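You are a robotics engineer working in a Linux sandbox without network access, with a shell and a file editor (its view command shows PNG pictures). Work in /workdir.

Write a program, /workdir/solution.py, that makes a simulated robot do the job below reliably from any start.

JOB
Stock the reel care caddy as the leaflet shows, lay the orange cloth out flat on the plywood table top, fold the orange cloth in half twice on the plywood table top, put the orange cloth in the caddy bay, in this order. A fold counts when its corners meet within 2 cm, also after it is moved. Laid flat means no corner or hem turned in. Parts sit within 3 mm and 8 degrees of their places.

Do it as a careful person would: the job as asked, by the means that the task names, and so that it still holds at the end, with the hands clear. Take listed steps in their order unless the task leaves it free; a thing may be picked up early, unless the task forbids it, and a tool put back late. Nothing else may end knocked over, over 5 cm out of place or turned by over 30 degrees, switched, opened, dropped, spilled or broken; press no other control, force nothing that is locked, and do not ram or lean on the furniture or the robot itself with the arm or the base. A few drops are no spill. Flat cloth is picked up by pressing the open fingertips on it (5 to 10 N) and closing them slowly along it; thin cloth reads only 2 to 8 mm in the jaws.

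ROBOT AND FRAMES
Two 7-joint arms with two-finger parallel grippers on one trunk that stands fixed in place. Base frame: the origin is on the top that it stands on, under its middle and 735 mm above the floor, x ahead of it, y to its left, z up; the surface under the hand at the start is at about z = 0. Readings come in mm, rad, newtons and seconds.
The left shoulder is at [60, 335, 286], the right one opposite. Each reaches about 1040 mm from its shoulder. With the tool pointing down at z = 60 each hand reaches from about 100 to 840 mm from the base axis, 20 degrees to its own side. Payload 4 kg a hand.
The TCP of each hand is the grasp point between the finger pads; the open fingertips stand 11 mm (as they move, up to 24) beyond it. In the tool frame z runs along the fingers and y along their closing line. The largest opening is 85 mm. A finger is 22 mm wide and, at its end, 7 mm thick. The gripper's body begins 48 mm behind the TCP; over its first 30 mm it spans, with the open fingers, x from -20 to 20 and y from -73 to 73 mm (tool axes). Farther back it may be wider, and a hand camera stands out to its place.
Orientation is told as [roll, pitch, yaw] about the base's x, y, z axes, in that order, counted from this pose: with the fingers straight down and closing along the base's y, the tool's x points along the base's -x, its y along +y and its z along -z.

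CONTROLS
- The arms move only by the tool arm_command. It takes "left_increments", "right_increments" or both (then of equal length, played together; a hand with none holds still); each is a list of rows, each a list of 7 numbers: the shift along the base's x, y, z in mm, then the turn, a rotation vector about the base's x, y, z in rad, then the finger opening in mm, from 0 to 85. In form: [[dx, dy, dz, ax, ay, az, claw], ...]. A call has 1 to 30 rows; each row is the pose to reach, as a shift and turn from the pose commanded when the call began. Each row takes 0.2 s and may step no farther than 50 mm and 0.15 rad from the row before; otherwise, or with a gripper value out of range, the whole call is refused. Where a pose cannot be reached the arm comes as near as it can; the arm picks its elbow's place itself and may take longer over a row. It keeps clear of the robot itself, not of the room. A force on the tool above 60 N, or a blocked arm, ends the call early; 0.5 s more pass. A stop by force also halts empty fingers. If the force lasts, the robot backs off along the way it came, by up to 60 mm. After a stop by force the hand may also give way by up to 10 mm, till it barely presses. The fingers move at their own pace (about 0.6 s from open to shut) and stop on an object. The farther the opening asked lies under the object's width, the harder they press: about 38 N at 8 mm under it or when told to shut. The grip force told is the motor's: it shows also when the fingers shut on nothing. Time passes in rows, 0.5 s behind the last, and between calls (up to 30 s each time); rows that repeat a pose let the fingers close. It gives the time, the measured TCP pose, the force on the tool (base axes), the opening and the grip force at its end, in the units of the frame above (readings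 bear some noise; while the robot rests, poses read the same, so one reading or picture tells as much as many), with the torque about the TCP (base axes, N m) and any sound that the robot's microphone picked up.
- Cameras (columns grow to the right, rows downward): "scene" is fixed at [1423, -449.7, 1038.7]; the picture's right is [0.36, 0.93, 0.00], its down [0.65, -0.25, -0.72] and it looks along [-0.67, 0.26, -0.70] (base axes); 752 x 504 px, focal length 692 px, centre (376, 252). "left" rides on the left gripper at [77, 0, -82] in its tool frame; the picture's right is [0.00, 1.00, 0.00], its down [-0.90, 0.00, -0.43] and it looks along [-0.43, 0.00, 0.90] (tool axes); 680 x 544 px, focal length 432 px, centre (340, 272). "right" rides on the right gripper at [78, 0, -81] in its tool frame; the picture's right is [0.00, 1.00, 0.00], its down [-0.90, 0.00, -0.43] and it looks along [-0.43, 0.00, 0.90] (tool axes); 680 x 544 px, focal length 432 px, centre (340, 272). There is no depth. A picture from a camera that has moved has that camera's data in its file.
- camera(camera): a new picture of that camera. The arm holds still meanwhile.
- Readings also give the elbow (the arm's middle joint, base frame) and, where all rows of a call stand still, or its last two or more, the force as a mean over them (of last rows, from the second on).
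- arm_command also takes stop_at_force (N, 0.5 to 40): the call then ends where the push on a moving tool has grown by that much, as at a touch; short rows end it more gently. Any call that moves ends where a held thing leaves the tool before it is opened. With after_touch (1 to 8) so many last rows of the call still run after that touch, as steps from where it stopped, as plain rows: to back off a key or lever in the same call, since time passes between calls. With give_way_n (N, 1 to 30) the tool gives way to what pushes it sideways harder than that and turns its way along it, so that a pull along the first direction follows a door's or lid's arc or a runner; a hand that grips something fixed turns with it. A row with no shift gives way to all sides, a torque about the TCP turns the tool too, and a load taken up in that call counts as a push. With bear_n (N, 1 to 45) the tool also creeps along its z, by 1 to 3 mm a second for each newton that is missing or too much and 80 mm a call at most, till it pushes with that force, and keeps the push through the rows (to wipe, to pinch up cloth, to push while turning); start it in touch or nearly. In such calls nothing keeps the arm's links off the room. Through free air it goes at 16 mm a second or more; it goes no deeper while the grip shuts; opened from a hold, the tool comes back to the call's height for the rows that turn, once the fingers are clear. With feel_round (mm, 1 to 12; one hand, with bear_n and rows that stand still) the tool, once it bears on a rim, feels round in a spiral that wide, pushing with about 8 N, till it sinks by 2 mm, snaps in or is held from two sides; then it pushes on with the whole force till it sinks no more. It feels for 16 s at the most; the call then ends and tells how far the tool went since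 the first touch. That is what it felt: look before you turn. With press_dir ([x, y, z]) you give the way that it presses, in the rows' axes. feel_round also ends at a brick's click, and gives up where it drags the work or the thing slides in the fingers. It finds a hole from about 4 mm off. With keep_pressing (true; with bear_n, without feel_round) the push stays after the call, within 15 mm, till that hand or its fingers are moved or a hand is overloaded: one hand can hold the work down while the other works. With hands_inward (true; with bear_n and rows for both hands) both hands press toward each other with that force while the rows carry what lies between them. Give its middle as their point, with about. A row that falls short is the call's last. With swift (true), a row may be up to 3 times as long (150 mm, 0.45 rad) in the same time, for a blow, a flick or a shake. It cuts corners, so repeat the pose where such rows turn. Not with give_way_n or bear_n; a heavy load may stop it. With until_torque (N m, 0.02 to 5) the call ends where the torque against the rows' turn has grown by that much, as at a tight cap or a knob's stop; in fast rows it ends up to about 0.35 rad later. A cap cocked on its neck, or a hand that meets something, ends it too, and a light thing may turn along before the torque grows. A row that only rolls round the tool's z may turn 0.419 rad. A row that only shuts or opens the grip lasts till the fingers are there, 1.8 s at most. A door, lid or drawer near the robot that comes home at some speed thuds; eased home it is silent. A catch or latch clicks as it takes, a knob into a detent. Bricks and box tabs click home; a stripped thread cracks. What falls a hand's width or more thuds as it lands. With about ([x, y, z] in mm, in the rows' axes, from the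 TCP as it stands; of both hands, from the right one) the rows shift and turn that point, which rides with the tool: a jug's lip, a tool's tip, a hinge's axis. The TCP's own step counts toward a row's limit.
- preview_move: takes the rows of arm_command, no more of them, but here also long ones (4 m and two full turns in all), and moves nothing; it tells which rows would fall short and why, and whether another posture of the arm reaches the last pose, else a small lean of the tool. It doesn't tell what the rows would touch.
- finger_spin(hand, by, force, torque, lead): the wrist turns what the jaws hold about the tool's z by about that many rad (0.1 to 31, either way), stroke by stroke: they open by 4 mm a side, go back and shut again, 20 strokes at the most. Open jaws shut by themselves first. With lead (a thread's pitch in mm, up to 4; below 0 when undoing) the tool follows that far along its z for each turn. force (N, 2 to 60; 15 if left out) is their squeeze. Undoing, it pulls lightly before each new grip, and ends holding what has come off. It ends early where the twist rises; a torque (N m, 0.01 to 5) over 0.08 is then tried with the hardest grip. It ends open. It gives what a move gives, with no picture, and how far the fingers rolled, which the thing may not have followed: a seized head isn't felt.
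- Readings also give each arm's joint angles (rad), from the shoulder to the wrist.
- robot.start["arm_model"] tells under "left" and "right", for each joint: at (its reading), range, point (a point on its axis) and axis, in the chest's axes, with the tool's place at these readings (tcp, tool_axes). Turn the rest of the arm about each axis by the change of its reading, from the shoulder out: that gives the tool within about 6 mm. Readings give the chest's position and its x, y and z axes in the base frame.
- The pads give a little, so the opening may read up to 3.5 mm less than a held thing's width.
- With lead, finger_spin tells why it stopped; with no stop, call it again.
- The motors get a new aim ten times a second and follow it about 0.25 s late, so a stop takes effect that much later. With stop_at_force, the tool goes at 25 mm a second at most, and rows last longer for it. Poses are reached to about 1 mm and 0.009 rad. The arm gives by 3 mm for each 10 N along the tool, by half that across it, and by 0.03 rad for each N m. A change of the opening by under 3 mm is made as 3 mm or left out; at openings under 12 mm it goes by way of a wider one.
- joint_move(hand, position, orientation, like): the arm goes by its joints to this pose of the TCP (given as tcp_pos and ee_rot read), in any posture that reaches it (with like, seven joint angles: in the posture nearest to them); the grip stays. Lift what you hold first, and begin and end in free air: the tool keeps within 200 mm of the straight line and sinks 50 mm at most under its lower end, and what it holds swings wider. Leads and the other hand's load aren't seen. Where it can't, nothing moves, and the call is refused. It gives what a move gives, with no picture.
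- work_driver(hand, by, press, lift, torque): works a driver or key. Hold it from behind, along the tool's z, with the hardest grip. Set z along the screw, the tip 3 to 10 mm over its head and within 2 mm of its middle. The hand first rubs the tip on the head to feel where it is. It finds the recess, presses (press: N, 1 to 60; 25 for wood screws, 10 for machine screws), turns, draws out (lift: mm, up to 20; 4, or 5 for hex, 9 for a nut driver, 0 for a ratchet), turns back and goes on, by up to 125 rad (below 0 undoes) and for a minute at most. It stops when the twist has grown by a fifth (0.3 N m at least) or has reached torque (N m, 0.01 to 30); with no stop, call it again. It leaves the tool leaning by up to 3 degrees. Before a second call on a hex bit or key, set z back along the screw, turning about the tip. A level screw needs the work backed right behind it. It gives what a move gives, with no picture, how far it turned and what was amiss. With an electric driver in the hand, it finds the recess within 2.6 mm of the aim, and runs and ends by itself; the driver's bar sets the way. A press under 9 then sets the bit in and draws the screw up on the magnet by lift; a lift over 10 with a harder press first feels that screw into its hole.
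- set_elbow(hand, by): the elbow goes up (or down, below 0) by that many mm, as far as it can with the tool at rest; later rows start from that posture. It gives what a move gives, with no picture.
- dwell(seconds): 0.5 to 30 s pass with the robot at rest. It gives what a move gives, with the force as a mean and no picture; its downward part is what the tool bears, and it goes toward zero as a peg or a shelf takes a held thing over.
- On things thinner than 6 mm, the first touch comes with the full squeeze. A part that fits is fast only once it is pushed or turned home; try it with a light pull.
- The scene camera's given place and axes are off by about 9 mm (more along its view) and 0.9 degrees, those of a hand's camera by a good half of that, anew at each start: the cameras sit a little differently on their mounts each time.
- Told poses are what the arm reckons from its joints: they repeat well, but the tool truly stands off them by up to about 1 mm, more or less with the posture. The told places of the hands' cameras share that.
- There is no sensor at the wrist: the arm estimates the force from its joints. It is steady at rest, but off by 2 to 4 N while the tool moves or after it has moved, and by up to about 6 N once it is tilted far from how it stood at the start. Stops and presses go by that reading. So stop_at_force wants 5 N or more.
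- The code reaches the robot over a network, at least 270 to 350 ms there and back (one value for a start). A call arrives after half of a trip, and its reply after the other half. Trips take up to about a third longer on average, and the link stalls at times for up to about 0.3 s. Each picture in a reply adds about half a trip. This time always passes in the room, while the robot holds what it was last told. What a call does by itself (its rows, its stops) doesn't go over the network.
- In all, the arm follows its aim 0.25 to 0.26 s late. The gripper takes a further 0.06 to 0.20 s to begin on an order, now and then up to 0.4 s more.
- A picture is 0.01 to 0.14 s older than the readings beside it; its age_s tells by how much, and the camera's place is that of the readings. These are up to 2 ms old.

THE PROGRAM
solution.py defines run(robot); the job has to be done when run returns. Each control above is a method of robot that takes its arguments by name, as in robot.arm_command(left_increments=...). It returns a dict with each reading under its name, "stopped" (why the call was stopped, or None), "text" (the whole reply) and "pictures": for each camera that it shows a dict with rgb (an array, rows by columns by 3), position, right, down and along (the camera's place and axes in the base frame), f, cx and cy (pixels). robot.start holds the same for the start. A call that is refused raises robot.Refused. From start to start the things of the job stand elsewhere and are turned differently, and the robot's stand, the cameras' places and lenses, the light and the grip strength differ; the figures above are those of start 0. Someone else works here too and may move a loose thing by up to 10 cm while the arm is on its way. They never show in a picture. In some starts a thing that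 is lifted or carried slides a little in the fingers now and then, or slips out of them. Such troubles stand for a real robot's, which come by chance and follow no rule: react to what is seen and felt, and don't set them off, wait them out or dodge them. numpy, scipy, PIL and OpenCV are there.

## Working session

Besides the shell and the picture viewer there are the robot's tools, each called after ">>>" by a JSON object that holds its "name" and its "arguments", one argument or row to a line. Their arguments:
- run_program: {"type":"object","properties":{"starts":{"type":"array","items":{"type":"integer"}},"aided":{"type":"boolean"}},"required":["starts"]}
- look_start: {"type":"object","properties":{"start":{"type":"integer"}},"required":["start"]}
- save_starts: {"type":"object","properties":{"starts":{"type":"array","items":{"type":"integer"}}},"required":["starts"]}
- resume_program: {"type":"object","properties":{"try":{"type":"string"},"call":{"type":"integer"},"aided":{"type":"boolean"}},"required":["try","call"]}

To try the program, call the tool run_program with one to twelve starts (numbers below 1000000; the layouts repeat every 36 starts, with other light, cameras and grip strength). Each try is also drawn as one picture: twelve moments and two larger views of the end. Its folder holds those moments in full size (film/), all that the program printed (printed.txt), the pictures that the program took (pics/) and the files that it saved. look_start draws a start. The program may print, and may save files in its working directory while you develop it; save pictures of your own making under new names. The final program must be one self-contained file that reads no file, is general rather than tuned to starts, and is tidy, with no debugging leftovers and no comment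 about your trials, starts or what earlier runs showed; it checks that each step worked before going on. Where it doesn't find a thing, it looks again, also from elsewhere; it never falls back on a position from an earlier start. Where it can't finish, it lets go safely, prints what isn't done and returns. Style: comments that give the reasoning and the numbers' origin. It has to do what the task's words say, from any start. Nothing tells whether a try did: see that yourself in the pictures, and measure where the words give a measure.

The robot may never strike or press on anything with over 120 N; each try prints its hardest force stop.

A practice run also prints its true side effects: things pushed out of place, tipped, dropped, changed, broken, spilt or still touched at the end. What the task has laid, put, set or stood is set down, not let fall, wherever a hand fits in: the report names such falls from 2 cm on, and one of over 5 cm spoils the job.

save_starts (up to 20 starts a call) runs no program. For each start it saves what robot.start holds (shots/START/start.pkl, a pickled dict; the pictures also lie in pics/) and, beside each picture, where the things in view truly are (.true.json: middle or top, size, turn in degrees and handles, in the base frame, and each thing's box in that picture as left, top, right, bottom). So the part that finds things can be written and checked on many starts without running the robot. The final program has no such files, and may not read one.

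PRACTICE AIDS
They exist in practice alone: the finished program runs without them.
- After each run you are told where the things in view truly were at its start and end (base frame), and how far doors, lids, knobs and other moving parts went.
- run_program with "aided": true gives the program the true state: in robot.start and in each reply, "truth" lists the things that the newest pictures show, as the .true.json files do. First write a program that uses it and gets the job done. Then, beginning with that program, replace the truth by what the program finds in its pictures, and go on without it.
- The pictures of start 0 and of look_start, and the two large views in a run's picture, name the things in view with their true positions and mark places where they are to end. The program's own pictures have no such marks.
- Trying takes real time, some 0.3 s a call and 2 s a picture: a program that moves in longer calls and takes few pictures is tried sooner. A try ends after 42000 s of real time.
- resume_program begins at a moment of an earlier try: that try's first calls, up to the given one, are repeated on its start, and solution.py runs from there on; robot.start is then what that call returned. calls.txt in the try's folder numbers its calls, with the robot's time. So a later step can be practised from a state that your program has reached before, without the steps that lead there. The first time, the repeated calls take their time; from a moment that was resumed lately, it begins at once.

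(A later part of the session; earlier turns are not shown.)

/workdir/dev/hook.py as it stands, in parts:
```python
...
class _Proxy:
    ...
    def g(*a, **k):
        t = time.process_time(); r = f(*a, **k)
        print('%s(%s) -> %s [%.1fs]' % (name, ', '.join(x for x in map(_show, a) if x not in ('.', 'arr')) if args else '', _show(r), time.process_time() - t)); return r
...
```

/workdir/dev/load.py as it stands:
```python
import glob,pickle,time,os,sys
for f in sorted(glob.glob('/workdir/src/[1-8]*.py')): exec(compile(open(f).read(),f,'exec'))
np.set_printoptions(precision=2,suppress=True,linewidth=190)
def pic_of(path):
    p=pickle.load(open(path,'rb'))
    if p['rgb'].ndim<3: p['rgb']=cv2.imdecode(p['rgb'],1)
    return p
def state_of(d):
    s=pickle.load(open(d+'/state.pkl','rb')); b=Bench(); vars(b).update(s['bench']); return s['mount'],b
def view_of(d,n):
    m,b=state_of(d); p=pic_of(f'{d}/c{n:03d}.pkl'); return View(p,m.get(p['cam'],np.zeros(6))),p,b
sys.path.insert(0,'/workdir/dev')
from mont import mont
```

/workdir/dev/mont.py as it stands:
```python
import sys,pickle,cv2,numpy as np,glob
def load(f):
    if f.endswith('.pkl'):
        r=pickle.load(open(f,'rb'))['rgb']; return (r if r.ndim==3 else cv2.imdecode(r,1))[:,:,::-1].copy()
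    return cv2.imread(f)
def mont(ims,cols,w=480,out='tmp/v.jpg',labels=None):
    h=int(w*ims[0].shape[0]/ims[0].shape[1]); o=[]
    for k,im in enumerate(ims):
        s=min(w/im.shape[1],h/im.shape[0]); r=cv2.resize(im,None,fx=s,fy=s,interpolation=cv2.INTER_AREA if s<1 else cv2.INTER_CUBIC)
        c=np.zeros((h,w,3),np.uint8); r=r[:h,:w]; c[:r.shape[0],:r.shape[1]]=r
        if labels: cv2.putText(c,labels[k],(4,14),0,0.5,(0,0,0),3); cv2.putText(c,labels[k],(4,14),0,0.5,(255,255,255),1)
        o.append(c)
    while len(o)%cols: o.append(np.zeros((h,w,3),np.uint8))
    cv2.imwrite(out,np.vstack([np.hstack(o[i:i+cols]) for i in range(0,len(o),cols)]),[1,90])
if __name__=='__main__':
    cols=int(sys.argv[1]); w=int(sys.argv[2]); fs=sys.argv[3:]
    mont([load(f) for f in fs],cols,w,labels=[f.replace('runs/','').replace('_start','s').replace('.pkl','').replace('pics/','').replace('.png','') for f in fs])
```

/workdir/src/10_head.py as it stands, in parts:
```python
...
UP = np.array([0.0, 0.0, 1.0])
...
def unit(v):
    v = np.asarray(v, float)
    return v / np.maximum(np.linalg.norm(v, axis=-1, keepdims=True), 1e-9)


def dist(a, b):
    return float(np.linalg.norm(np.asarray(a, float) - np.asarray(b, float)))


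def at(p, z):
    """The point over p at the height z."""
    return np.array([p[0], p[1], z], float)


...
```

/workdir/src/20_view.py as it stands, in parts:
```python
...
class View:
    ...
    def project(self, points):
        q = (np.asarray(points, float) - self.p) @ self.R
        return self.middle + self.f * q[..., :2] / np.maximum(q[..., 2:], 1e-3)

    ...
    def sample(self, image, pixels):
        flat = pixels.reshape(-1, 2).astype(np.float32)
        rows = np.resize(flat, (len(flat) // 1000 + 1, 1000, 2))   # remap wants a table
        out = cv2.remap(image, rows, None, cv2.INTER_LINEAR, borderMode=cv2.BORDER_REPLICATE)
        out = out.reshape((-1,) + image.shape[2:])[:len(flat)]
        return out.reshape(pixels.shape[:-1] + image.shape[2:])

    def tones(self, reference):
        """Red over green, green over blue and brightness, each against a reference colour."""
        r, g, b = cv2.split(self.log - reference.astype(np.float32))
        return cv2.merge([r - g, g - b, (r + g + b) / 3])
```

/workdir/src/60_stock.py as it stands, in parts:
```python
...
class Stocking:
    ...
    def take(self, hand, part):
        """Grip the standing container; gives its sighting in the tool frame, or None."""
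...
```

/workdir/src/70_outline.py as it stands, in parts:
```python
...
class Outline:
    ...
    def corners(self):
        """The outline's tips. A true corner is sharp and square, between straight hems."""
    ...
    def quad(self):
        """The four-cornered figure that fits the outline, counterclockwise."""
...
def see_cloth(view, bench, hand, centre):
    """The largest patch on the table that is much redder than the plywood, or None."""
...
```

View /workdir/tmp/v.jpg

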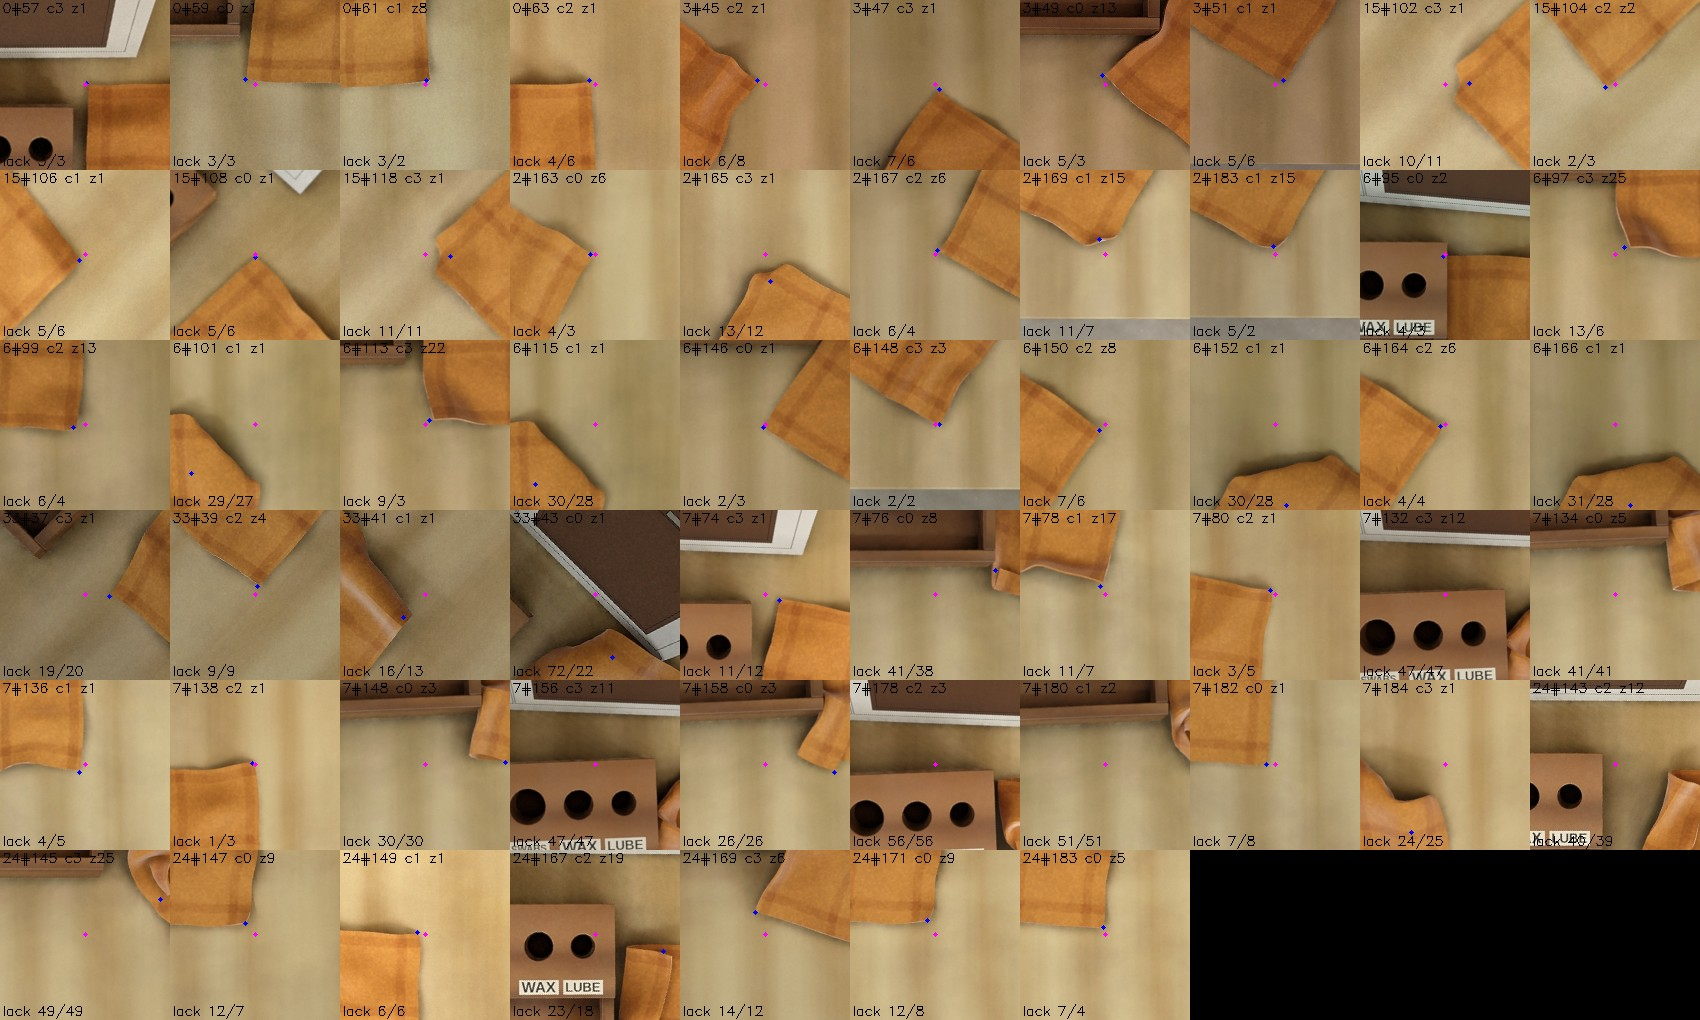

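```bash
cd /workdir && cat > dev/mkset.py <<'E'
"""collect all whole-cloth looks of some runs into tmp/set.pkl: (dir, n, own corners)"""
exec(open('/workdir/dev/load.py').read())
out=[]; seen=set()
for d in sorted(sum((glob.glob('runs/'+a) for a in sys.argv[1:]),[])):
    for f in sorted(glob.glob(d+'/c*.pkl')):
        n=int(f[-7:-4]); p=pickle.load(open(f,'rb')); t=[x for x in p['truth'] or [] if x['name']=='orange cloth']
        if p['cam']=='scene' or not t or p['position'][2]<450: continue
        o=np.array(t[0]['own_corners']); key=(d[-7:],*(o//4).ravel())
        if key in seen or o[:,2].max()>70 or o[:,2].min()<-5: continue
        v,p,b=view_of(d,n); ol=see_cloth(v,b,p['cam'],at(t[0]['centre'],0))
        if ol is None or not ol.whole: continue
        seen.add(key); out.append((d,n,o,t[0]['lies_open'],at(t[0]['centre'],0)))
pickle.dump(out,open('tmp/set.pkl','wb')); print(len(out))
E
python3 dev/mkset.py '029_*' '010_*'
cat > dev/t25.py <<'E'
exec(open('/workdir/dev/load.py').read())
S=pickle.load(open('tmp/set.pkl','rb'))
for d,n,o,op,c in S:
    if op<0.95: continue
    v,p,b=view_of(d,n); ol=see_cloth(v,b,p['cam'],c); B=ol.border; nrm=np.cross(UP,unit(np.roll(B,-6,0)-np.roll(B,6,0)))
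    dep=np.arange(0,20,1.5); T=v.sample(v.tones(b.white[p['cam']]),v.project(B[:,None]+nrm[:,None]*dep[:,None])); m=np.median(T,0); m-=m[-3:].mean(0)
    print(d,n,'\n  rg',(m[:,0]*100).round().astype(int),'\n  gb',(m[:,1]*100).round().astype(int),'\n  br',(m[:,2]*100).round().astype(int))
E
python3 dev/t25.py | head -44
```

```text
150
runs/010_start0 94 
  rg [-8 -1  2  3  3  3  2  2  2  2  1  0  0  0] 
  gb [-17  -6   0   1   1   1   1   0   0   1   1   0   0   0] 
  br [ 4 -4 -7 -8 -7 -7 -5 -4 -4 -4 -2 -1  0  0]
runs/010_start1 68 
  rg [-9 -3  0  2  3  3  3  3  3  3  2  0  0  0] 
  gb [-19  -8  -1   0   0   0   1   1   1   1   0   0   0   0] 
  br [ 3 -4 -5 -6 -6 -7 -9 -8 -7 -7 -5 -1  0  0]
runs/010_start24 67 
  rg [-7 -1  1  2  2  2  2  3  3  2  1  0  0  0] 
  gb [-15  -5   0   1   0   0   0   0   0   0   0   0   0   0] 
  br [ 5  0 -3 -3 -3 -4 -4 -5 -5 -4 -2  0  0  0]
runs/010_start3 71 
  rg [-9 -2  1  3  3  3  3  3  3  3  2  0  0  0] 
  gb [-18  -6   0   1   0   0   1   0   0   1   1   0   0   1] 
  br [ 6 -1 -4 -7 -7 -7 -6 -7 -8 -7 -5 -1  1  0]
runs/010_start3 137 
  rg [-9 -2  2  3  3  3  2  3  3  2  1  0  0  0] 
  gb [-18  -6   0   1   0   0   0   0   0   1   1   0   0   0] 
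  br [ 4 -3 -7 -8 -8 -7 -5 -6 -6 -6 -4 -1  1  0]
runs/010_start6 66 
  rg [-7 -1  2  3  3  3  3  3  3  2  1  0  0  0] 
  gb [-18  -7  -1   0   0   0   0   1   1   1   0   0   0   0] 
  br [ 6 -1 -4 -6 -6 -6 -6 -6 -5 -4 -2  0  0  0]
runs/029_start0 55 
  rg [-9 -3  0  2  2  1  2  2  2  2  1  0  0  0] 
  gb [-19  -9  -2   0   0   0   0   0   0   1   1   0   0   0] 
  br [ 7  1 -2 -3 -3 -2 -3 -4 -4 -4 -2 -1  0  0]
runs/029_start15 100 
  rg [-7 -2  1  2  2  2  2  2  3  2  1  0  0  0] 
  gb [-17  -8  -2   0   1   1   0   0   0   1   0   0   0   0] 
  br [ 3 -3 -5 -6 -5 -5 -4 -5 -6 -4 -2 -1  0  0]
runs/029_start2 161 
  rg [-7 -1  2  3  3  3  2  2  2  1  1  0  0  0] 
  gb [-18  -6   0   1   0   1   0   0   1   1   1   0   0   0] 
  br [ 6  0 -4 -6 -6 -5 -4 -4 -4 -3 -2 -1  0  0]
runs/029_start2 179 
  rg [-7 -1  2  3  3  3  2  2  2  1  1  0  0  0] 
  gb [-18  -6   0   1   1   1   0   0   0   1   1   0   0   0] 
  br [ 6  0 -4 -6 -6 -5 -4 -3 -3 -3 -2  0  0  0]
runs/029_start3 43 
  rg [-9 -1  2  3  3  3  2  3  3  2  1  0  0  0] 
  gb [-18  -4   1   1   0   0   0   0   1   1   1   0   0   0] 
  br [ 5 -4 -7 -8 -7 -6 -6 -6 -6 -6 -3 -1  0  0]
```

```bash
cd /workdir && cat > dev/t26.py <<'E'
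exec(open('/workdir/dev/load.py').read())
S=pickle.load(open('tmp/set.pkl','rb')); rows=[]
for d,n,o,op,c in S:
    v,p,b=view_of(d,n); ol=see_cloth(v,b,p['cam'],c); T=v.tones(b.white[p['cam']]); B=ol.border
    for cr in ol.corners():
        i=np.linalg.norm(B-cr.point,axis=1).argmin(); r=dict(d=d,n=n,op=op,score=cr.score,p=cr.point,inw=cr.inward)
        k=np.linalg.norm(o[:,:2]-cr.point[:2],axis=1).argmin(); r['dist']=dist(o[k,:2],cr.point[:2]); r['z']=o[k,2]
        r['arms']=[B.take(i+s*np.arange(0,130),0,mode='wrap') for s in (-1,1)]
        dep=np.arange(0,30,1.0); r['prof']=[]
        for s,arm in zip((-1,1),r['arms']):
            tang=unit(B.take(i+s*np.arange(130)+6,0,mode='wrap')-B.take(i+s*np.arange(130)-6,0,mode='wrap')); nrm=np.cross(UP,tang)
            r['prof'].append(v.sample(T,v.project(arm[:,None]+nrm[:,None]*np.arange(-10,30,1.0)[:,None])))
        x=cr.inward; y=np.cross(UP,x); g=np.arange(-15,85,1.0); e1,e2=unit(x-y),unit(x+y)
        P=v.project(cr.point+g[:,None,None]*e1+g[None,:,None]*e2); r['patch']=v.sample(v.rgb,P); r['tone']=v.sample(T,P)
        rows.append(r)
pickle.dump(rows,open('tmp/tips.pkl','wb'))
sc=np.array([r['score'] for r in rows]); D=np.array([r['dist'] for r in rows]); op=np.array([r['op'] for r in rows])
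for a,b in ((0,.05),(.05,.1),(.1,.2),(.2,.35),(.35,.5),(.5,.7),(.7,1.01)):
    m=(sc>=a)&(sc<b)&(op<0.9); print(a,b,m.sum(),'true',(D[m]<9).sum(),'near',((D[m]>=9)&(D[m]<25)).sum(),'false',(D[m]>=25).sum())
sel=[r for r in rows if r['score']>0.3 and r['dist']>=15 and r['op']<0.9][:45]+[r for r in rows if r['score']<0.3 and r['dist']<8 and r['op']<0.9][:45]
ims=[]
for r in sel:
    im=cv2.resize(r['patch'],(120,120)); cv2.putText(im,'%.2f %d z%d'%(r['score'],r['dist'],r['z']),(2,115),0,0.4,(0,0,0),1); ims.append(im)
while len(ims)%15: ims.append(ims[0]*0)
cv2.imwrite('tmp/v.jpg',np.vstack([np.hstack(ims[k:k+15]) for k in range(0,len(ims),15)])[...,::-1],[1,90])
E
python3 dev/t26.py
```

```text
0 0.05 112 true 12 near 19 false 81
0.05 0.1 184 true 23 near 19 false 142
0.1 0.2 174 true 25 near 27 false 122
0.2 0.35 137 true 18 near 12 false 107
0.35 0.5 84 true 8 near 9 false 67
0.5 0.7 72 true 22 near 8 false 42
0.7 1.01 161 true 122 near 3 false 36
```

View /workdir/tmp/v.jpg

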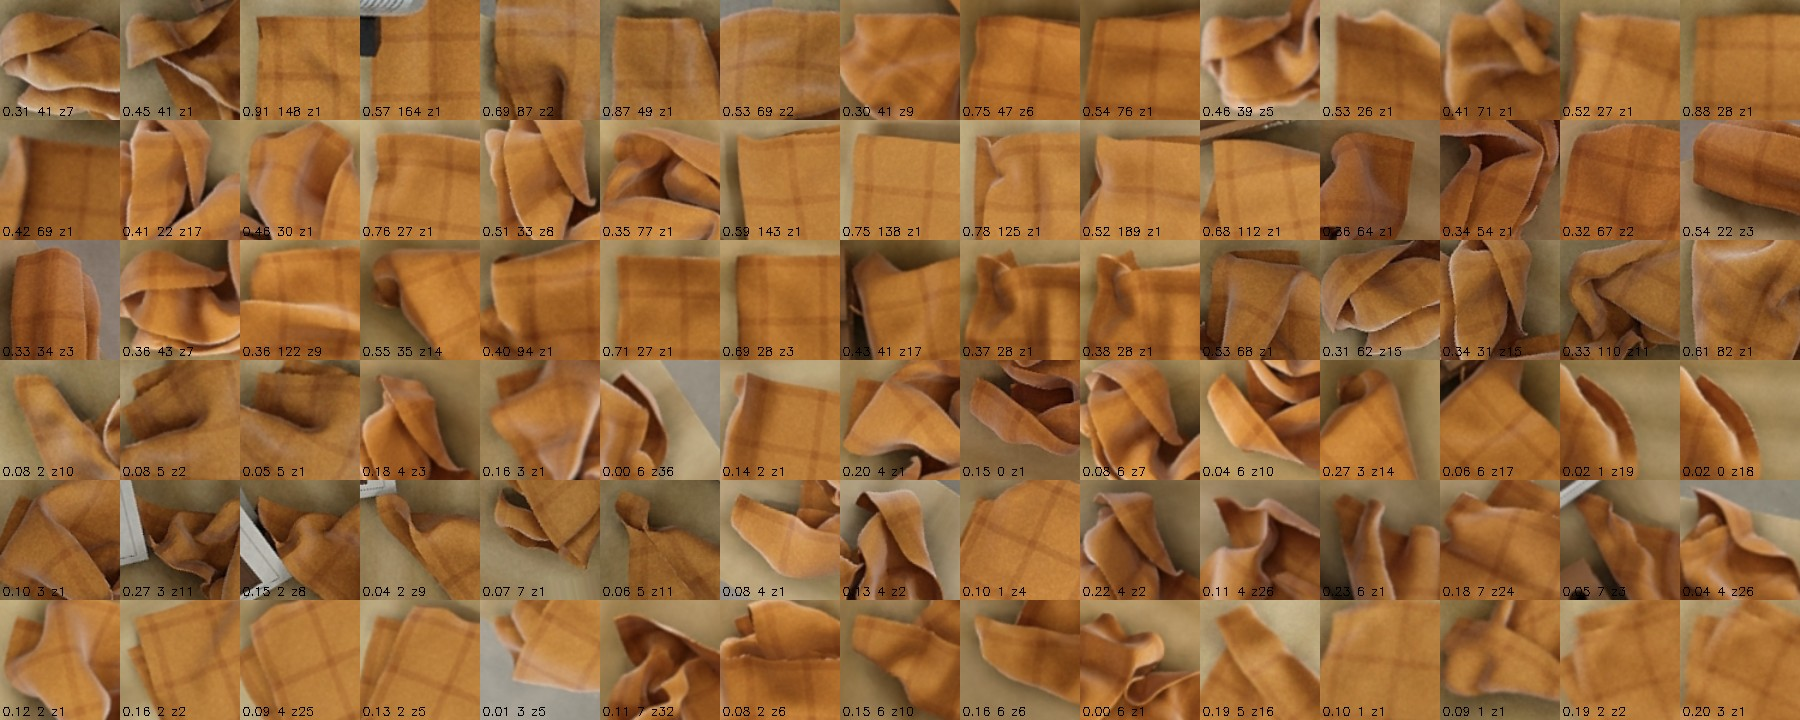

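```bash
cd /workdir && cat > dev/t27.py <<'E'
import pickle,numpy as np,cv2
from scipy.ndimage import gaussian_filter
rows=pickle.load(open('/workdir/tmp/tips.pkl','rb')); g=np.arange(-15,85,1.0)
def line(first): return sum(np.exp(-0.5*((g-first-59.6*k)/2.6)**2) for k in (0,1))
good=[r for r in rows if r['op']>0.9 and r['dist']<4 and r['score']>0.8]
for r in good[:12]:
    T=r['tone'][...,2]; out=[]
    for A in (T,T.T):
        p=np.median(A[:,30:70],1); out.append((int(g[17:33][p[17:33].argmin()]),int(g[70:][p[70:].argmin()]),round(float(np.median(p[40:70])-p[17:33].min()),2)))
    print(out)
def ncc(r,size,ch,sig,rot=(-4,0,4)):
    best=-1; T=r['tone']; X=(T[...,2] if ch==0 else T[...,2]-ch*T[...,0]).astype(np.float32)
    for a in rot:
        Y=cv2.warpAffine(X,cv2.getRotationMatrix2D((15,15),a,1),(100,100),borderMode=cv2.BORDER_REPLICATE)[17:15+size,17:15+size]
        Y=Y-gaussian_filter(Y,sig); Y=np.clip(Y,-0.1,0.1); Y/=np.linalg.norm(Y)
        for f1 in (3,5,7,10,12,14):
            for f2 in (3,5,7,10,12,14):
                P=-(line(f1)[:,None]+line(f2)[None])[17:15+size,17:15+size]; k=(f1,f2,size,sig)
                if k not in C: P=P-gaussian_filter(P,sig); C[k]=P/np.linalg.norm(P)
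                best=max(best,(C[k]*Y).sum())
    return best
C={}
use=[r for r in rows if r['op']<0.9]; D=np.array([r['dist'] for r in use]); sc=np.array([r['score'] for r in use]); y=D<9; neg=D>20
def auc(s,m): a,b=s[y&m],s[neg&m]; return (a[:,None]>b).mean()
print('geom',auc(sc,sc>0.5),auc(sc,sc>0))
for size in (45,82):
    for ch in (0,2):
        for sig in (5,9):
            s=np.array([ncc(r,size,ch,sig) for r in use]); print(size,ch,sig,'%.3f %.3f  prod %.3f %.3f'%(auc(s,sc>0.5),auc(s,sc>0),auc(s*sc,sc>0.5),auc(s*sc**.5,sc>0)),np.percentile(s[y&(sc>.5)],[10,25,50,75]).round(2),np.percentile(s[neg&(sc>.5)],[50,75,90,97]).round(2))
E
python3 dev/t27.py
```

```text
[(11, 60, 0.21), (8, 60, 0.15)]
[(12, 62, 0.11), (6, 55, -0.0)]
[(5, 55, 0.06), (3, 55, 0.1)]
[(10, 60, 0.1), (9, 60, 0.09)]
[(11, 61, 0.14), (14, 62, 0.13)]
[(3, 79, 0.05), (6, 55, 0.02)]
[(3, 67, 0.18), (4, 55, 0.41)]
[(10, 58, 0.13), (10, 59, 0.15)]
[(11, 60, 0.13), (11, 59, 0.09)]
[(4, 55, 0.06), (2, 84, 0.01)]
[(11, 79, 0.14), (4, 82, 0.08)]
[(14, 61, 0.22), (8, 57, -0.0)]
geom 0.7801783264746228 0.7758233481684355
45 0 5 0.829 0.777  prod 0.851 0.790 [0.36 0.52 0.64 0.75] [0.39 0.51 0.6  0.7 ]
45 0 9 0.769 0.753  prod 0.809 0.784 [0.36 0.45 0.56 0.74] [0.38 0.49 0.6  0.68]
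45 2 5 0.848 0.793  prod 0.864 0.794 [0.41 0.56 0.66 0.77] [0.41 0.53 0.6  0.71]
45 2 9 0.800 0.770  prod 0.828 0.788 [0.37 0.48 0.58 0.75] [0.41 0.49 0.58 0.68]
82 0 5 0.653 0.696  prod 0.742 0.760 [0.15 0.2  0.24 0.29] [0.2  0.25 0.3  0.35]
82 0 9 0.493 0.573  prod 0.613 0.719 [0.1  0.14 0.18 0.24] [0.18 0.24 0.28 0.34]
82 2 5 0.666 0.714  prod 0.763 0.763 [0.17 0.2  0.25 0.3 ] [0.2  0.26 0.31 0.36]
82 2 9 0.504 0.580  prod 0.619 0.719 [0.1  0.13 0.19 0.23] [0.18 0.25 0.27 0.32]
```

```bash
cd /workdir && cat > dev/t28.py <<'E'
exec(open('/workdir/dev/load.py').read())
S=pickle.load(open('tmp/set.pkl','rb')); A=[]
for d,n,o,op,c in S:
    if op<0.96 or np.linalg.norm(o-np.roll(o,1,0),axis=1).min()<296: continue
    v,p,b=view_of(d,n); ol=see_cloth(v,b,p['cam'],c); q=ol.quad(); q=q[[np.linalg.norm(q[:,:2]-x[:2],axis=1).argmin() for x in o]]
    t=np.linspace(-10,320,331)/310; a,bb=t[:,None,None],t[None,:,None]
    P=q[0]*(1-a)*(1-bb)+q[1]*a*(1-bb)+q[2]*a*bb+q[3]*(1-a)*bb
    T=v.sample(v.tones(b.white[p['cam']]),v.project(P)); A.append(T-np.median(T,(0,1)))
M=np.median(A,0); print(len(A))
for X in (M[...,2],M[...,2].T):
    p=np.median(X[:,40:290],1)*100; print(p[10:90:2].round().astype(int)); print(p[::-1][10:90:2].round().astype(int)); print(np.flatnonzero((p==-maximum_filter1d(-p,31))&(p<-3))-10)
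cv2.imwrite('tmp/v.jpg',cv2.resize(np.clip(128+M[...,2]*500,0,255).astype(np.uint8),None,fx=2,fy=2))
E
python3 dev/t28.py
```

```text
4
[ 7  2  1  2  0 -4 -6 -4  1  3  3  3  3  3  4  4  3  4  4  4  4  4  4  4  3  4  3  4  2 -1 -5 -6 -4  1  2  2  1  2  1  1]
[  3  -8 -12 -11  -7  -3  -1  -1  -1  -1  -1  -1   0  -1   0   1   1   1   1   1   1   1   1   0  -1  -7 -10  -9  -6  -1   0   0  -1   0   0   0   1   1   1   1]
[ 12  62 109 158 207 257 305]
[11  5  5  5  0 -5 -5 -2  3  4  3  3  3  3  2  1  1  0 -1  0  0  0  1  3  4  4  4  1 -5 -9 -8 -6 -1 -1 -1 -1  0  0  0  1]
[  0  -8 -14 -15 -13  -6  -3  -4  -4  -4  -4  -4  -4  -3  -3  -2  -2   0   0   0   0   0   0   0   0  -2  -8 -11 -10  -4  -1   0   0   0   0   0   0   0   0   1]
[ 11  59 107 156 206 255 304]
```

View /workdir/tmp/v.jpg

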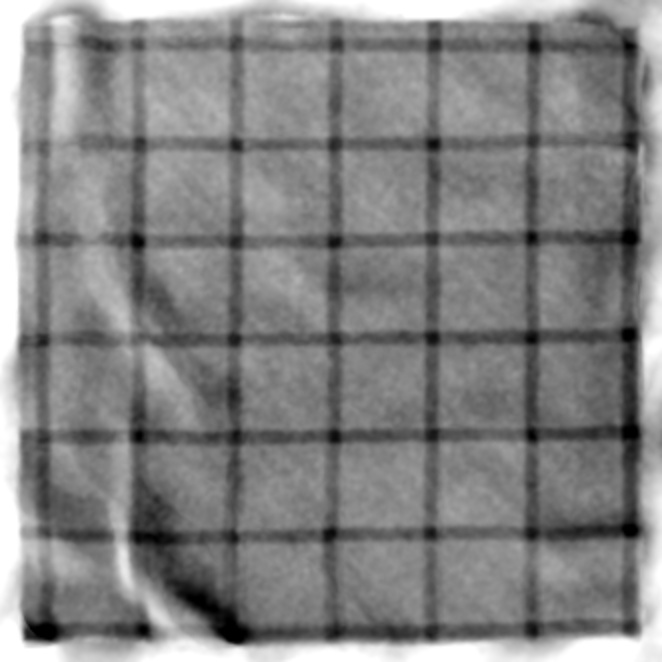

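```bash
cd /workdir; ls; ls src dev; wc -l src/*; cat src/10_head* src/20_view*
```

```text
dev
pics
runs
shots
solution.py
src
start0
tmp
dev:
build.sh
crop.py
e1.py
e2.py
e3.py
e4.py
evs.py
flats.py
hook.py
lab.py
lays.py
lg.sh
lib0.py
load.py
looks.py
m1.py
mkset.py
mock.py
mont.py
res.sh
seq.py
t1.py
t10.py
t11.py
t12.py
t13.py
t14.py
t15.py
t16.py
t17.py
t2.py
t20.py
t21.py
t22.py
t23.py
t24.py
t25.py
t26.py
t27.py
t28.py
t3.py
t4.py
t5.py
t6.py
t7.py
t8.py
t9.py
vis1.py
x1.py
x2.py
x3.py
x4.py

src:
10_head.py
20_view.py
25_arms.py
30_caddy.py
40_parts.py
50_bench.py
60_stock.py
70_outline.py
75_plan.py
80_cloth.py
90_run.py
   71 src/10_head.py
   52 src/20_view.py
  169 src/25_arms.py
  136 src/30_caddy.py
  260 src/40_parts.py
  250 src/50_bench.py
  346 src/60_stock.py
  128 src/70_outline.py
  227 src/75_plan.py
  290 src/80_cloth.py
    6 src/90_run.py
 1935 total
"""Stock the reel care caddy, spread the orange cloth, fold it twice and lay it in the bay.

Lengths are in mm and angles in rad unless a name says degrees. Caddy coordinates are
(u, v, z): from the caddy's middle, u along the rack toward its smallest hole, v toward
the rack and the leaflet behind it, z up from the table.
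"""
import functools
import itertools
from collections import namedtuple

import cv2
import numpy as np
from scipy.ndimage import (binary_fill_holes, distance_transform_edt, gaussian_filter1d,
                           map_coordinates, maximum_filter1d)
from scipy.optimize import least_squares, minimize
from scipy.spatial.transform import Rotation as Rot

UP = np.array([0.0, 0.0, 1.0])
HANDS = ("left", "right")


class Trouble(Exception):
    """A step can't be finished; the text says what is missing."""


def unit(v):
    v = np.asarray(v, float)
    return v / np.maximum(np.linalg.norm(v, axis=-1, keepdims=True), 1e-9)


def dist(a, b):
    return float(np.linalg.norm(np.asarray(a, float) - np.asarray(b, float)))


def at(p, z):
    """The point over p at the height z."""
    return np.array([p[0], p[1], z], float)


def heading(v):
    return float(np.arctan2(v[1], v[0]))


def toward(angle):
    return np.array([np.cos(angle), np.sin(angle), 0.0])


def wrap(angle, period=2 * np.pi):
    return (angle + period / 2) % period - period / 2


def turn(angle):
    c, s = np.cos(angle), np.sin(angle)
    return np.array([[c, -s, 0.0], [s, c, 0.0], [0.0, 0.0, 1.0]])


def to_base(pose, points):
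    """Points of a frame that lies at pose (x, y, yaw) on the table, in the base frame."""
    return np.asarray(points, float) @ turn(pose[2]).T + at(pose, 0)


def from_base(pose, points):
    return (np.asarray(points, float) - at(pose, 0)) @ turn(pose[2])


def grid(centre, half, step, z):
    """Level grid of points: rows run along y, columns along x."""
    x, y = np.meshgrid(*(np.arange(-h, h + step / 2, step) for h in half))
    return np.stack([x + centre[0], y + centre[1], np.full(x.shape, float(z))], -1)


# ---------------------------------------------------------------------------- pictures

class View:
    """One picture of a hand camera. mount (shift, turn) corrects the camera's told place."""

    def __init__(self, picture, mount):
        self.rgb, self.f = picture["rgb"], picture["f"]
        self.middle = np.array([picture["cx"], picture["cy"]]) - 0.5
        axes = np.column_stack([picture[k] for k in ("right", "down", "along")])
        self.told = np.array(picture["position"], float), Rot.from_matrix(axes).as_matrix()
        self.place(mount)
        # In logarithms, light and colour cast are offsets and drop out of differences.
        self.log = np.log(cv2.GaussianBlur(self.rgb.astype(np.float32), (0, 0), 0.8) + 6)
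        self.grey = self.log.mean(2)
        self.slopes = [cv2.Sobel(self.log, cv2.CV_32F, *order) / 8 for order in ((1, 0), (0, 1))]

    def place(self, mount):
        p, R = self.told
        self.p, self.R = p + R @ mount[:3], R @ Rot.from_rotvec(mount[3:]).as_matrix()
        return self

    def project(self, points):
        q = (np.asarray(points, float) - self.p) @ self.R
        return self.middle + self.f * q[..., :2] / np.maximum(q[..., 2:], 1e-3)

    def on_level(self, pixels, z):
        """Where the rays through these pixels meet the level z."""
        flat = (np.asarray(pixels, float) - self.middle) / self.f
        ray = np.concatenate([flat, np.ones(flat.shape[:-1] + (1,))], -1) @ self.R.T
        return self.p + ray * (z - self.p[2]) / ray[..., 2:]

    def sees(self, pixels):
        """False outside the picture and behind the wide-open fingers and the palm."""
        u, v = pixels[..., 0], pixels[..., 1]
        height, width = self.grey.shape
        side, low = np.abs(u - self.middle[0]) / self.f, (v - self.middle[1]) / self.f
        fingers = (low > 0.07) & (side > 0.24) & (side < 0.43 + low) | (low > 0.58)
        return (u > 3) & (u < width - 4) & (v > 3) & (v < height - 4) & ~fingers

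    def sample(self, image, pixels):
        flat = pixels.reshape(-1, 2).astype(np.float32)
        rows = np.resize(flat, (len(flat) // 1000 + 1, 1000, 2))   # remap wants a table
        out = cv2.remap(image, rows, None, cv2.INTER_LINEAR, borderMode=cv2.BORDER_REPLICATE)
        out = out.reshape((-1,) + image.shape[2:])[:len(flat)]
        return out.reshape(pixels.shape[:-1] + image.shape[2:])

    def tones(self, reference):
        """Red over green, green over blue and brightness, each against a reference colour."""
        r, g, b = cv2.split(self.log - reference.astype(np.float32))
        return cv2.merge([r - g, g - b, (r + g + b) / 3])
```

```bash
cd /workdir; cat src/25_arms* src/70_outline*
```

```text
# ---------------------------------------------------------------------------- the arms

# A pose is [x, y, z, facing, lean x, lean y, opening]: facing is the heading of the tool's
# x (the camera's side), lean the way and the angle that the fingers point off plumb.
SHOULDER = {"left": np.array([60.0, 335.0, 286.0]), "right": np.array([60.0, -335.0, 286.0])}
WRIST_BACK = 310.0      # from the TCP back to the wrist's centre, by the arm model
LONGEST = 712.0         # shoulder to wrist; the straight arm has 735 and is singular there
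SHORTEST = 290.0        # the elbow's limit allows 243
CAMERA, CAMERA_PITCH = np.array([77.5, 0.0, -81.5]), 0.445
WIDE = 85.0
DOWN_AXES = np.diag([-1.0, 1.0, -1.0])   # the tool's axes at roll = pitch = yaw = 0


def pose_at(p, facing, lean=(0, 0), opening=WIDE):
    return np.array([p[0], p[1], p[2], facing, lean[0], lean[1], opening], float)


def changed(pose, z=None, opening=None, by=(0, 0, 0)):
    pose = pose + [*by, 0, 0, 0, 0]
    pose[2] = pose[2] if z is None else z
    pose[6] = pose[6] if opening is None else opening
    return pose


def leaning(pose):
    return cv2.Rodrigues(np.array([pose[5], -pose[4], 0.0]))[0]


def axes_of(pose):
    c, s = np.cos(pose[3]), np.sin(pose[3])
    return leaning(pose) @ np.array([[c, s, 0.0], [s, -c, 0.0], [0.0, 0.0, -1.0]])


def tip_drop(pose):
    """How far the fingertips' lowest corner lies under the TCP; they advance as they close."""
    x, y, z = axes_of(pose)[2]
    return -z * (24 - 13 * (max(pose[6] - 10, 0) / 75) ** 2) + 11 * abs(x) + (pose[6] / 2 + 7) * abs(y)


def outward(hand, p):
    """Level direction from the hand's shoulder to the point."""
    return unit(at(p[:3] - SHOULDER[hand], 0))


def least_lean(hand, p, way):
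    """The least lean toward way that keeps the wrist in reach (cosine rule); inf if none does."""
    d = p[:3] - SHOULDER[hand]
    need = (d @ d + WRIST_BACK ** 2 - LONGEST ** 2) / (2 * WRIST_BACK)
    most = np.hypot(d @ way, d[2])
    if need > most:
        return np.inf
    return max(0.0, np.arcsin(max(need / most, -1.0)) - np.arctan2(-d[2], d @ way))


def reaching(hand, pose):
    """The pose, leaning away from the shoulder by as much more as the arm needs to get there."""
    way = outward(hand, pose)
    for extra in np.arange(0, 1.3, 0.02):
        tried = pose + [0, 0, 0, 0, *(extra * way[:2]), 0]
        if dist(pose[:3] - WRIST_BACK * axes_of(tried)[:, 2], SHOULDER[hand]) <= LONGEST + 0.5:
            break
    return tried


def unwound(hand, poses):
    """The poses with their facings counted from the far side: the last joint has its stop where
    the camera faces the shoulder, so the hand must never turn past there."""
    poses = np.array(poses)
    out = np.array([heading(outward(hand, pose)) for pose in poses])
    poses[:, 3] = out + wrap(poses[:, 3] - out)
    return poses


def overlook(hand, spot, height):
    """A pose whose camera sees the spot from that height, as nearly from above as it can."""
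    way = outward(hand, at(spot, 0))
    for back in sorted(range(-200, 600, 20), key=lambda b: abs(b - height / 10)):
        # Aiming 0.13 rad short puts the spot in the half of the picture free of fingers.
        pose = pose_at((0, 0, 0), heading(way),
                       way * (CAMERA_PITCH + np.arctan2(back, height) - 0.13))
        pose[:3] = at(spot, height) - back * way - axes_of(pose) @ CAMERA
        arm = pose[:3] - WRIST_BACK * axes_of(pose)[:, 2] - SHOULDER[hand]
        if np.linalg.norm(arm) <= LONGEST and arm @ way > 160:   # not over the first joint
            return pose
    return None


def parking(hand):
    return pose_at((380, np.sign(SHOULDER[hand][1]) * 400, 450), 0)


class Rig:
    """Both arms and their cameras, moved by absolute poses."""

    def __init__(self, robot):
        self.robot, self.read = robot, robot.start
        self.opening = dict.fromkeys(HANDS, WIDE)
        self.mount = {hand: np.zeros(6) for hand in HANDS}

    def width(self, hand):
        return self.read[hand + "_gripper_width"]

    def force(self, hand):
        return np.array(self.read[hand + "_force"], float)

    def pose(self, hand):
        R = Rot.from_euler("xyz", self.read[hand + "_ee_rot"]).as_matrix() @ DOWN_AXES
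        lean = unit(R[:2, 2]) * np.arccos(np.clip(-R[2, 2], -1, 1))
        pose = pose_at(self.read[hand + "_tcp_pos"], 0, lean, self.opening[hand])
        pose[3] = heading(leaning(pose).T @ R[:, 0])
        return pose

    def note(self, reply):
        self.read = {**self.read, **reply}
        return reply["stopped"]

    def move(self, ways, step=45.0, **options):
        """Pass through each hand's poses, in step with the other; gives why it stopped."""
        # One more row at the end lets the arm come to rest before it is read.
        knots = {hand: unwound(hand, [self.pose(hand), *way, way[-1]]) for hand, way in ways.items()}
        counts = 1
        for knot in knots.values():
            change = np.diff(knot, axis=0)
            angle = np.abs(change[:, 3]) + np.linalg.norm(change[:, 4:6], axis=1)
            shift = np.linalg.norm(change[:, :3], axis=1)
            counts = np.maximum(counts, np.ceil(np.maximum(shift / step, angle / 0.13)))
        rows = {hand: [changed(a + (b - a) * (k + 1) / n, opening=b[6])
                       for a, b, n in zip(knot, knot[1:], counts) for k in range(int(n))]
                for hand, knot in knots.items()}
        for first in range(0, int(counts.sum()), 30):
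            call = {}
            for hand, poses in rows.items():
                now, poses = self.pose(hand), poses[first:first + 30]
                call[hand + "_increments"] = [
                    [*(pose[:3] - now[:3]).tolist(),
                     *Rot.from_matrix(axes_of(pose) @ axes_of(now).T).as_rotvec().tolist(),
                     float(pose[6])] for pose in poses]
                self.opening[hand] = poses[-1][6]
            stopped = self.note(self.robot.arm_command(**call, **options))
            if stopped:
                return stopped
        return None

    def go(self, hand, *poses, **options):
        return self.move({hand: poses}, **options)

    def feel_down(self, hand, pose, force):
        """Go to the pose till something is touched; True if it was reached."""
        # The force is reckoned from the joints and jumps at times: a real touch stops it twice.
        return not (self.go(hand, pose, stop_at_force=force)
                    and (self.force(hand)[2] > 5 or self.go(hand, pose, stop_at_force=force)))

    def unwind(self, hand):
        """Park by the joints, with the elbow up and the wrist in the middle of its range."""
        pose = parking(hand)
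        angles = Rot.from_matrix(axes_of(pose) @ DOWN_AXES).as_euler("xyz")
        self.note(self.robot.joint_move(hand=hand, position=pose[:3].tolist(),
                                        orientation=angles.tolist(),
                                        like=[0, 0.3, 0, 1.3, 0, 1.4, 0]))

    def wait(self, seconds):
        self.note(self.robot.dwell(seconds=seconds))

    def look(self, hand):
        reply = self.robot.camera(camera=hand)
        self.note(reply)
        return View(reply["pictures"][hand], self.mount[hand])


# -------------------------------------------------------------------- seeing the cloth

SIDE = 310.0            # the cloth is a square of five checks of 62 mm

# A point of the outline: the way into the cloth there, and how much it is like a true corner.
Corner = namedtuple("Corner", "point inward score")


def fit_line(points):
    """Middle, direction (from the first point to the last) and scatter of the points."""
    middle = points.mean(0)
    _, spread, axes = np.linalg.svd(points - middle, full_matrices=False)
    return (middle, axes[0] * np.sign(axes[0] @ (points[-1] - points[0])),
            spread[1] / np.sqrt(len(points)))


def crossing(a, b):
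    """Where two level lines, each (point, direction, ...), meet."""
    return a[0] + a[1] * np.cross(b[0] - a[0], b[1])[2] / (np.cross(a[1], b[1])[2] + 1e-9)


class Outline:
    """The cloth as it lies, seen from above at one cell a millimetre."""

    def __init__(self, cells, mask, whole):
        self.origin, self.whole, self.area = cells[0, 0], whole, float(mask.sum())
        self.centre = cells[mask].mean(0)
        self.depth = distance_transform_edt(mask) - distance_transform_edt(~mask)
        border = cv2.findContours(mask.astype(np.uint8), cv2.RETR_EXTERNAL,
                                  cv2.CHAIN_APPROX_NONE)[0][0][::-1, 0]
        border = gaussian_filter1d(cells[border[:, 1], border[:, 0]], 1.5, axis=0, mode="wrap")
        length = np.cumsum(np.linalg.norm(border - np.roll(border, 1, 0), axis=1))
        steps = np.arange(length[0], length[-1], 1.0)
        # Counterclockwise, a point each millimetre.
        self.border = np.column_stack([np.interp(steps, length, c) for c in border.T])

    def inside(self, points):
        """How far the points lie inside the outline."""
        index = (points - self.origin)[..., 1::-1]
        return map_coordinates(self.depth, index.reshape(-1, 2).T, order=1,
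                               mode="nearest").reshape(index.shape[:-1])

    def corners(self):
        """The outline's tips. A true corner is sharp and square, between straight hems."""
        border, found = self.border, []
        before, after = (unit(s * (np.roll(border, -s * 22, 0) - border)) for s in (-1, 1))
        bend = np.arctan2(np.cross(before, after)[:, 2], (before * after).sum(1))
        for i in np.flatnonzero((bend > 0.45) & (bend == maximum_filter1d(bend, 45, mode="wrap"))):
            a, b = (fit_line(border.take(i + s * np.arange(5, 38), 0, mode="wrap")) for s in (-1, 1))
            misfit = [np.arcsin(a[1] @ b[1]) / 0.3, max(a[2], b[2]) / 1.5,
                      dist(crossing(a, b), border[i]) / 8]
            found.append(Corner(border[i], unit(a[1] + b[1]), 1 / (1 + np.square(misfit).sum())))
        return found

    def quad(self):
        """The four-cornered figure that fits the outline, counterclockwise."""
        box = cv2.boxPoints(cv2.minAreaRect(self.border[:, :2].astype(np.float32)))
        quad = np.array([at(p, self.origin[2]) for p in box])
        for _ in range(2):
            lines = []
            for a, b in zip(quad, np.roll(quad, -1, 0)):
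                marks = np.linspace(a, b, 50)[4:-4]
                nearest = np.linalg.norm(marks[:, None] - self.border, axis=2).argmin(1)
                lines.append(fit_line(self.border[nearest]))
            quad = np.array([crossing(lines[k - 1], lines[k]) for k in range(4)])
        return quad

    def square(self, front):
        """The corners that the cloth would have if all of it lay flat; None if it is far from
        that. If it is too short, the hem toward front is taken to be the one turned in."""
        quad = self.quad()
        quad = np.roll(quad, -np.argmax((quad + np.roll(quad, -1, 0)) @ front), 0)
        for near, far in ((0, 3), (1, 2)):
            if SIDE - 60 < dist(quad[near], quad[far]) < SIDE - 16:
                quad[near] = quad[far] + unit(quad[near] - quad[far]) * (SIDE - 4)
        sides = np.linalg.norm(quad - np.roll(quad, -1, 0), axis=1)
        askew = abs(dist(quad[0], quad[2]) - dist(quad[1], quad[3]))
        return quad if np.abs(sides - SIDE).max() < 16 and askew < 45 else None

    def lack_at(self, point):
        """From the outline out to the point; nothing if the cloth covers it."""
        nearest = self.border[np.linalg.norm(self.border - point, axis=1).argmin()]
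        return (point - nearest) * (self.inside(point) < 0)

    def excess(self, long, short):
        """By how much the outline is longer, wider and more askew than a rectangle of that size."""
        quad = self.quad()
        sides = np.linalg.norm(quad - np.roll(quad, -1, 0), axis=1)
        sides = np.roll(sides, int(sides[::2].sum() < sides[1::2].sum()))
        return np.append(sides - [long, short] * 2, (dist(quad[0], quad[2]) - dist(quad[1], quad[3])) / 2)


def box_corners(low, high):
    return np.array(list(itertools.product(*zip(low, high))), float)


def see_cloth(view, bench, hand, centre):
    """The largest patch on the table that is much redder than the plywood, or None."""
    cells = grid(centre, (400, 400), 1.0, 2.0)
    pixels = view.project(cells)

    def behind(box):
        covered = np.zeros(view.grey.shape, np.float32)
        hull = view.project(to_base(bench.caddy[hand], box_corners(box[0] - 2, box[1] + 2)))
        cv2.fillConvexPoly(covered, cv2.convexHull(hull.clip(-9999, 9999).astype(np.int32)), 1.0)
        return view.sample(covered, pixels) > 0.5

    room, seen, caddy = bench.room_at(cells), view.sees(pixels), behind(WALLS)
    table = seen & (room > 10) & ~caddy
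    if table.sum() < 20000:
        return None
    tones = view.sample(view.tones(bench.white[hand]), pixels)
    red, yellow, _ = np.moveaxis(tones - np.percentile(tones[table], 25, axis=0), -1, 0)
    # The cloth is 0.33 redder than the plywood; its border is half way up. The caddy's wood is
    # as red, but only 0.15 yellower where the cloth is 0.45.
    mask = ((red > 0.18) & seen & ~behind(RACK)
            & np.where(caddy, cv2.GaussianBlur(yellow, (0, 0), 1.5) > 0.32, room > -30))
    mask = cv2.morphologyEx(mask.astype(np.uint8), cv2.MORPH_OPEN, np.ones((3, 3), np.uint8))
    labels = cv2.connectedComponents(mask, connectivity=4)[1]
    mask = binary_fill_holes(labels == np.bincount(labels[(mask > 0) & ((room > 0) | caddy)],
                                                   minlength=2).argmax())
    if not 0.08 < mask.sum() / SIDE ** 2 < 1.5:
        return None
    rim = cv2.dilate(mask.astype(np.uint8), np.ones((5, 5), np.uint8)) > 0
    whole = seen[rim].all() and not (rim[[0, -1]].any() or rim[:, [0, -1]].any())
    return Outline(cells, mask, whole)
```

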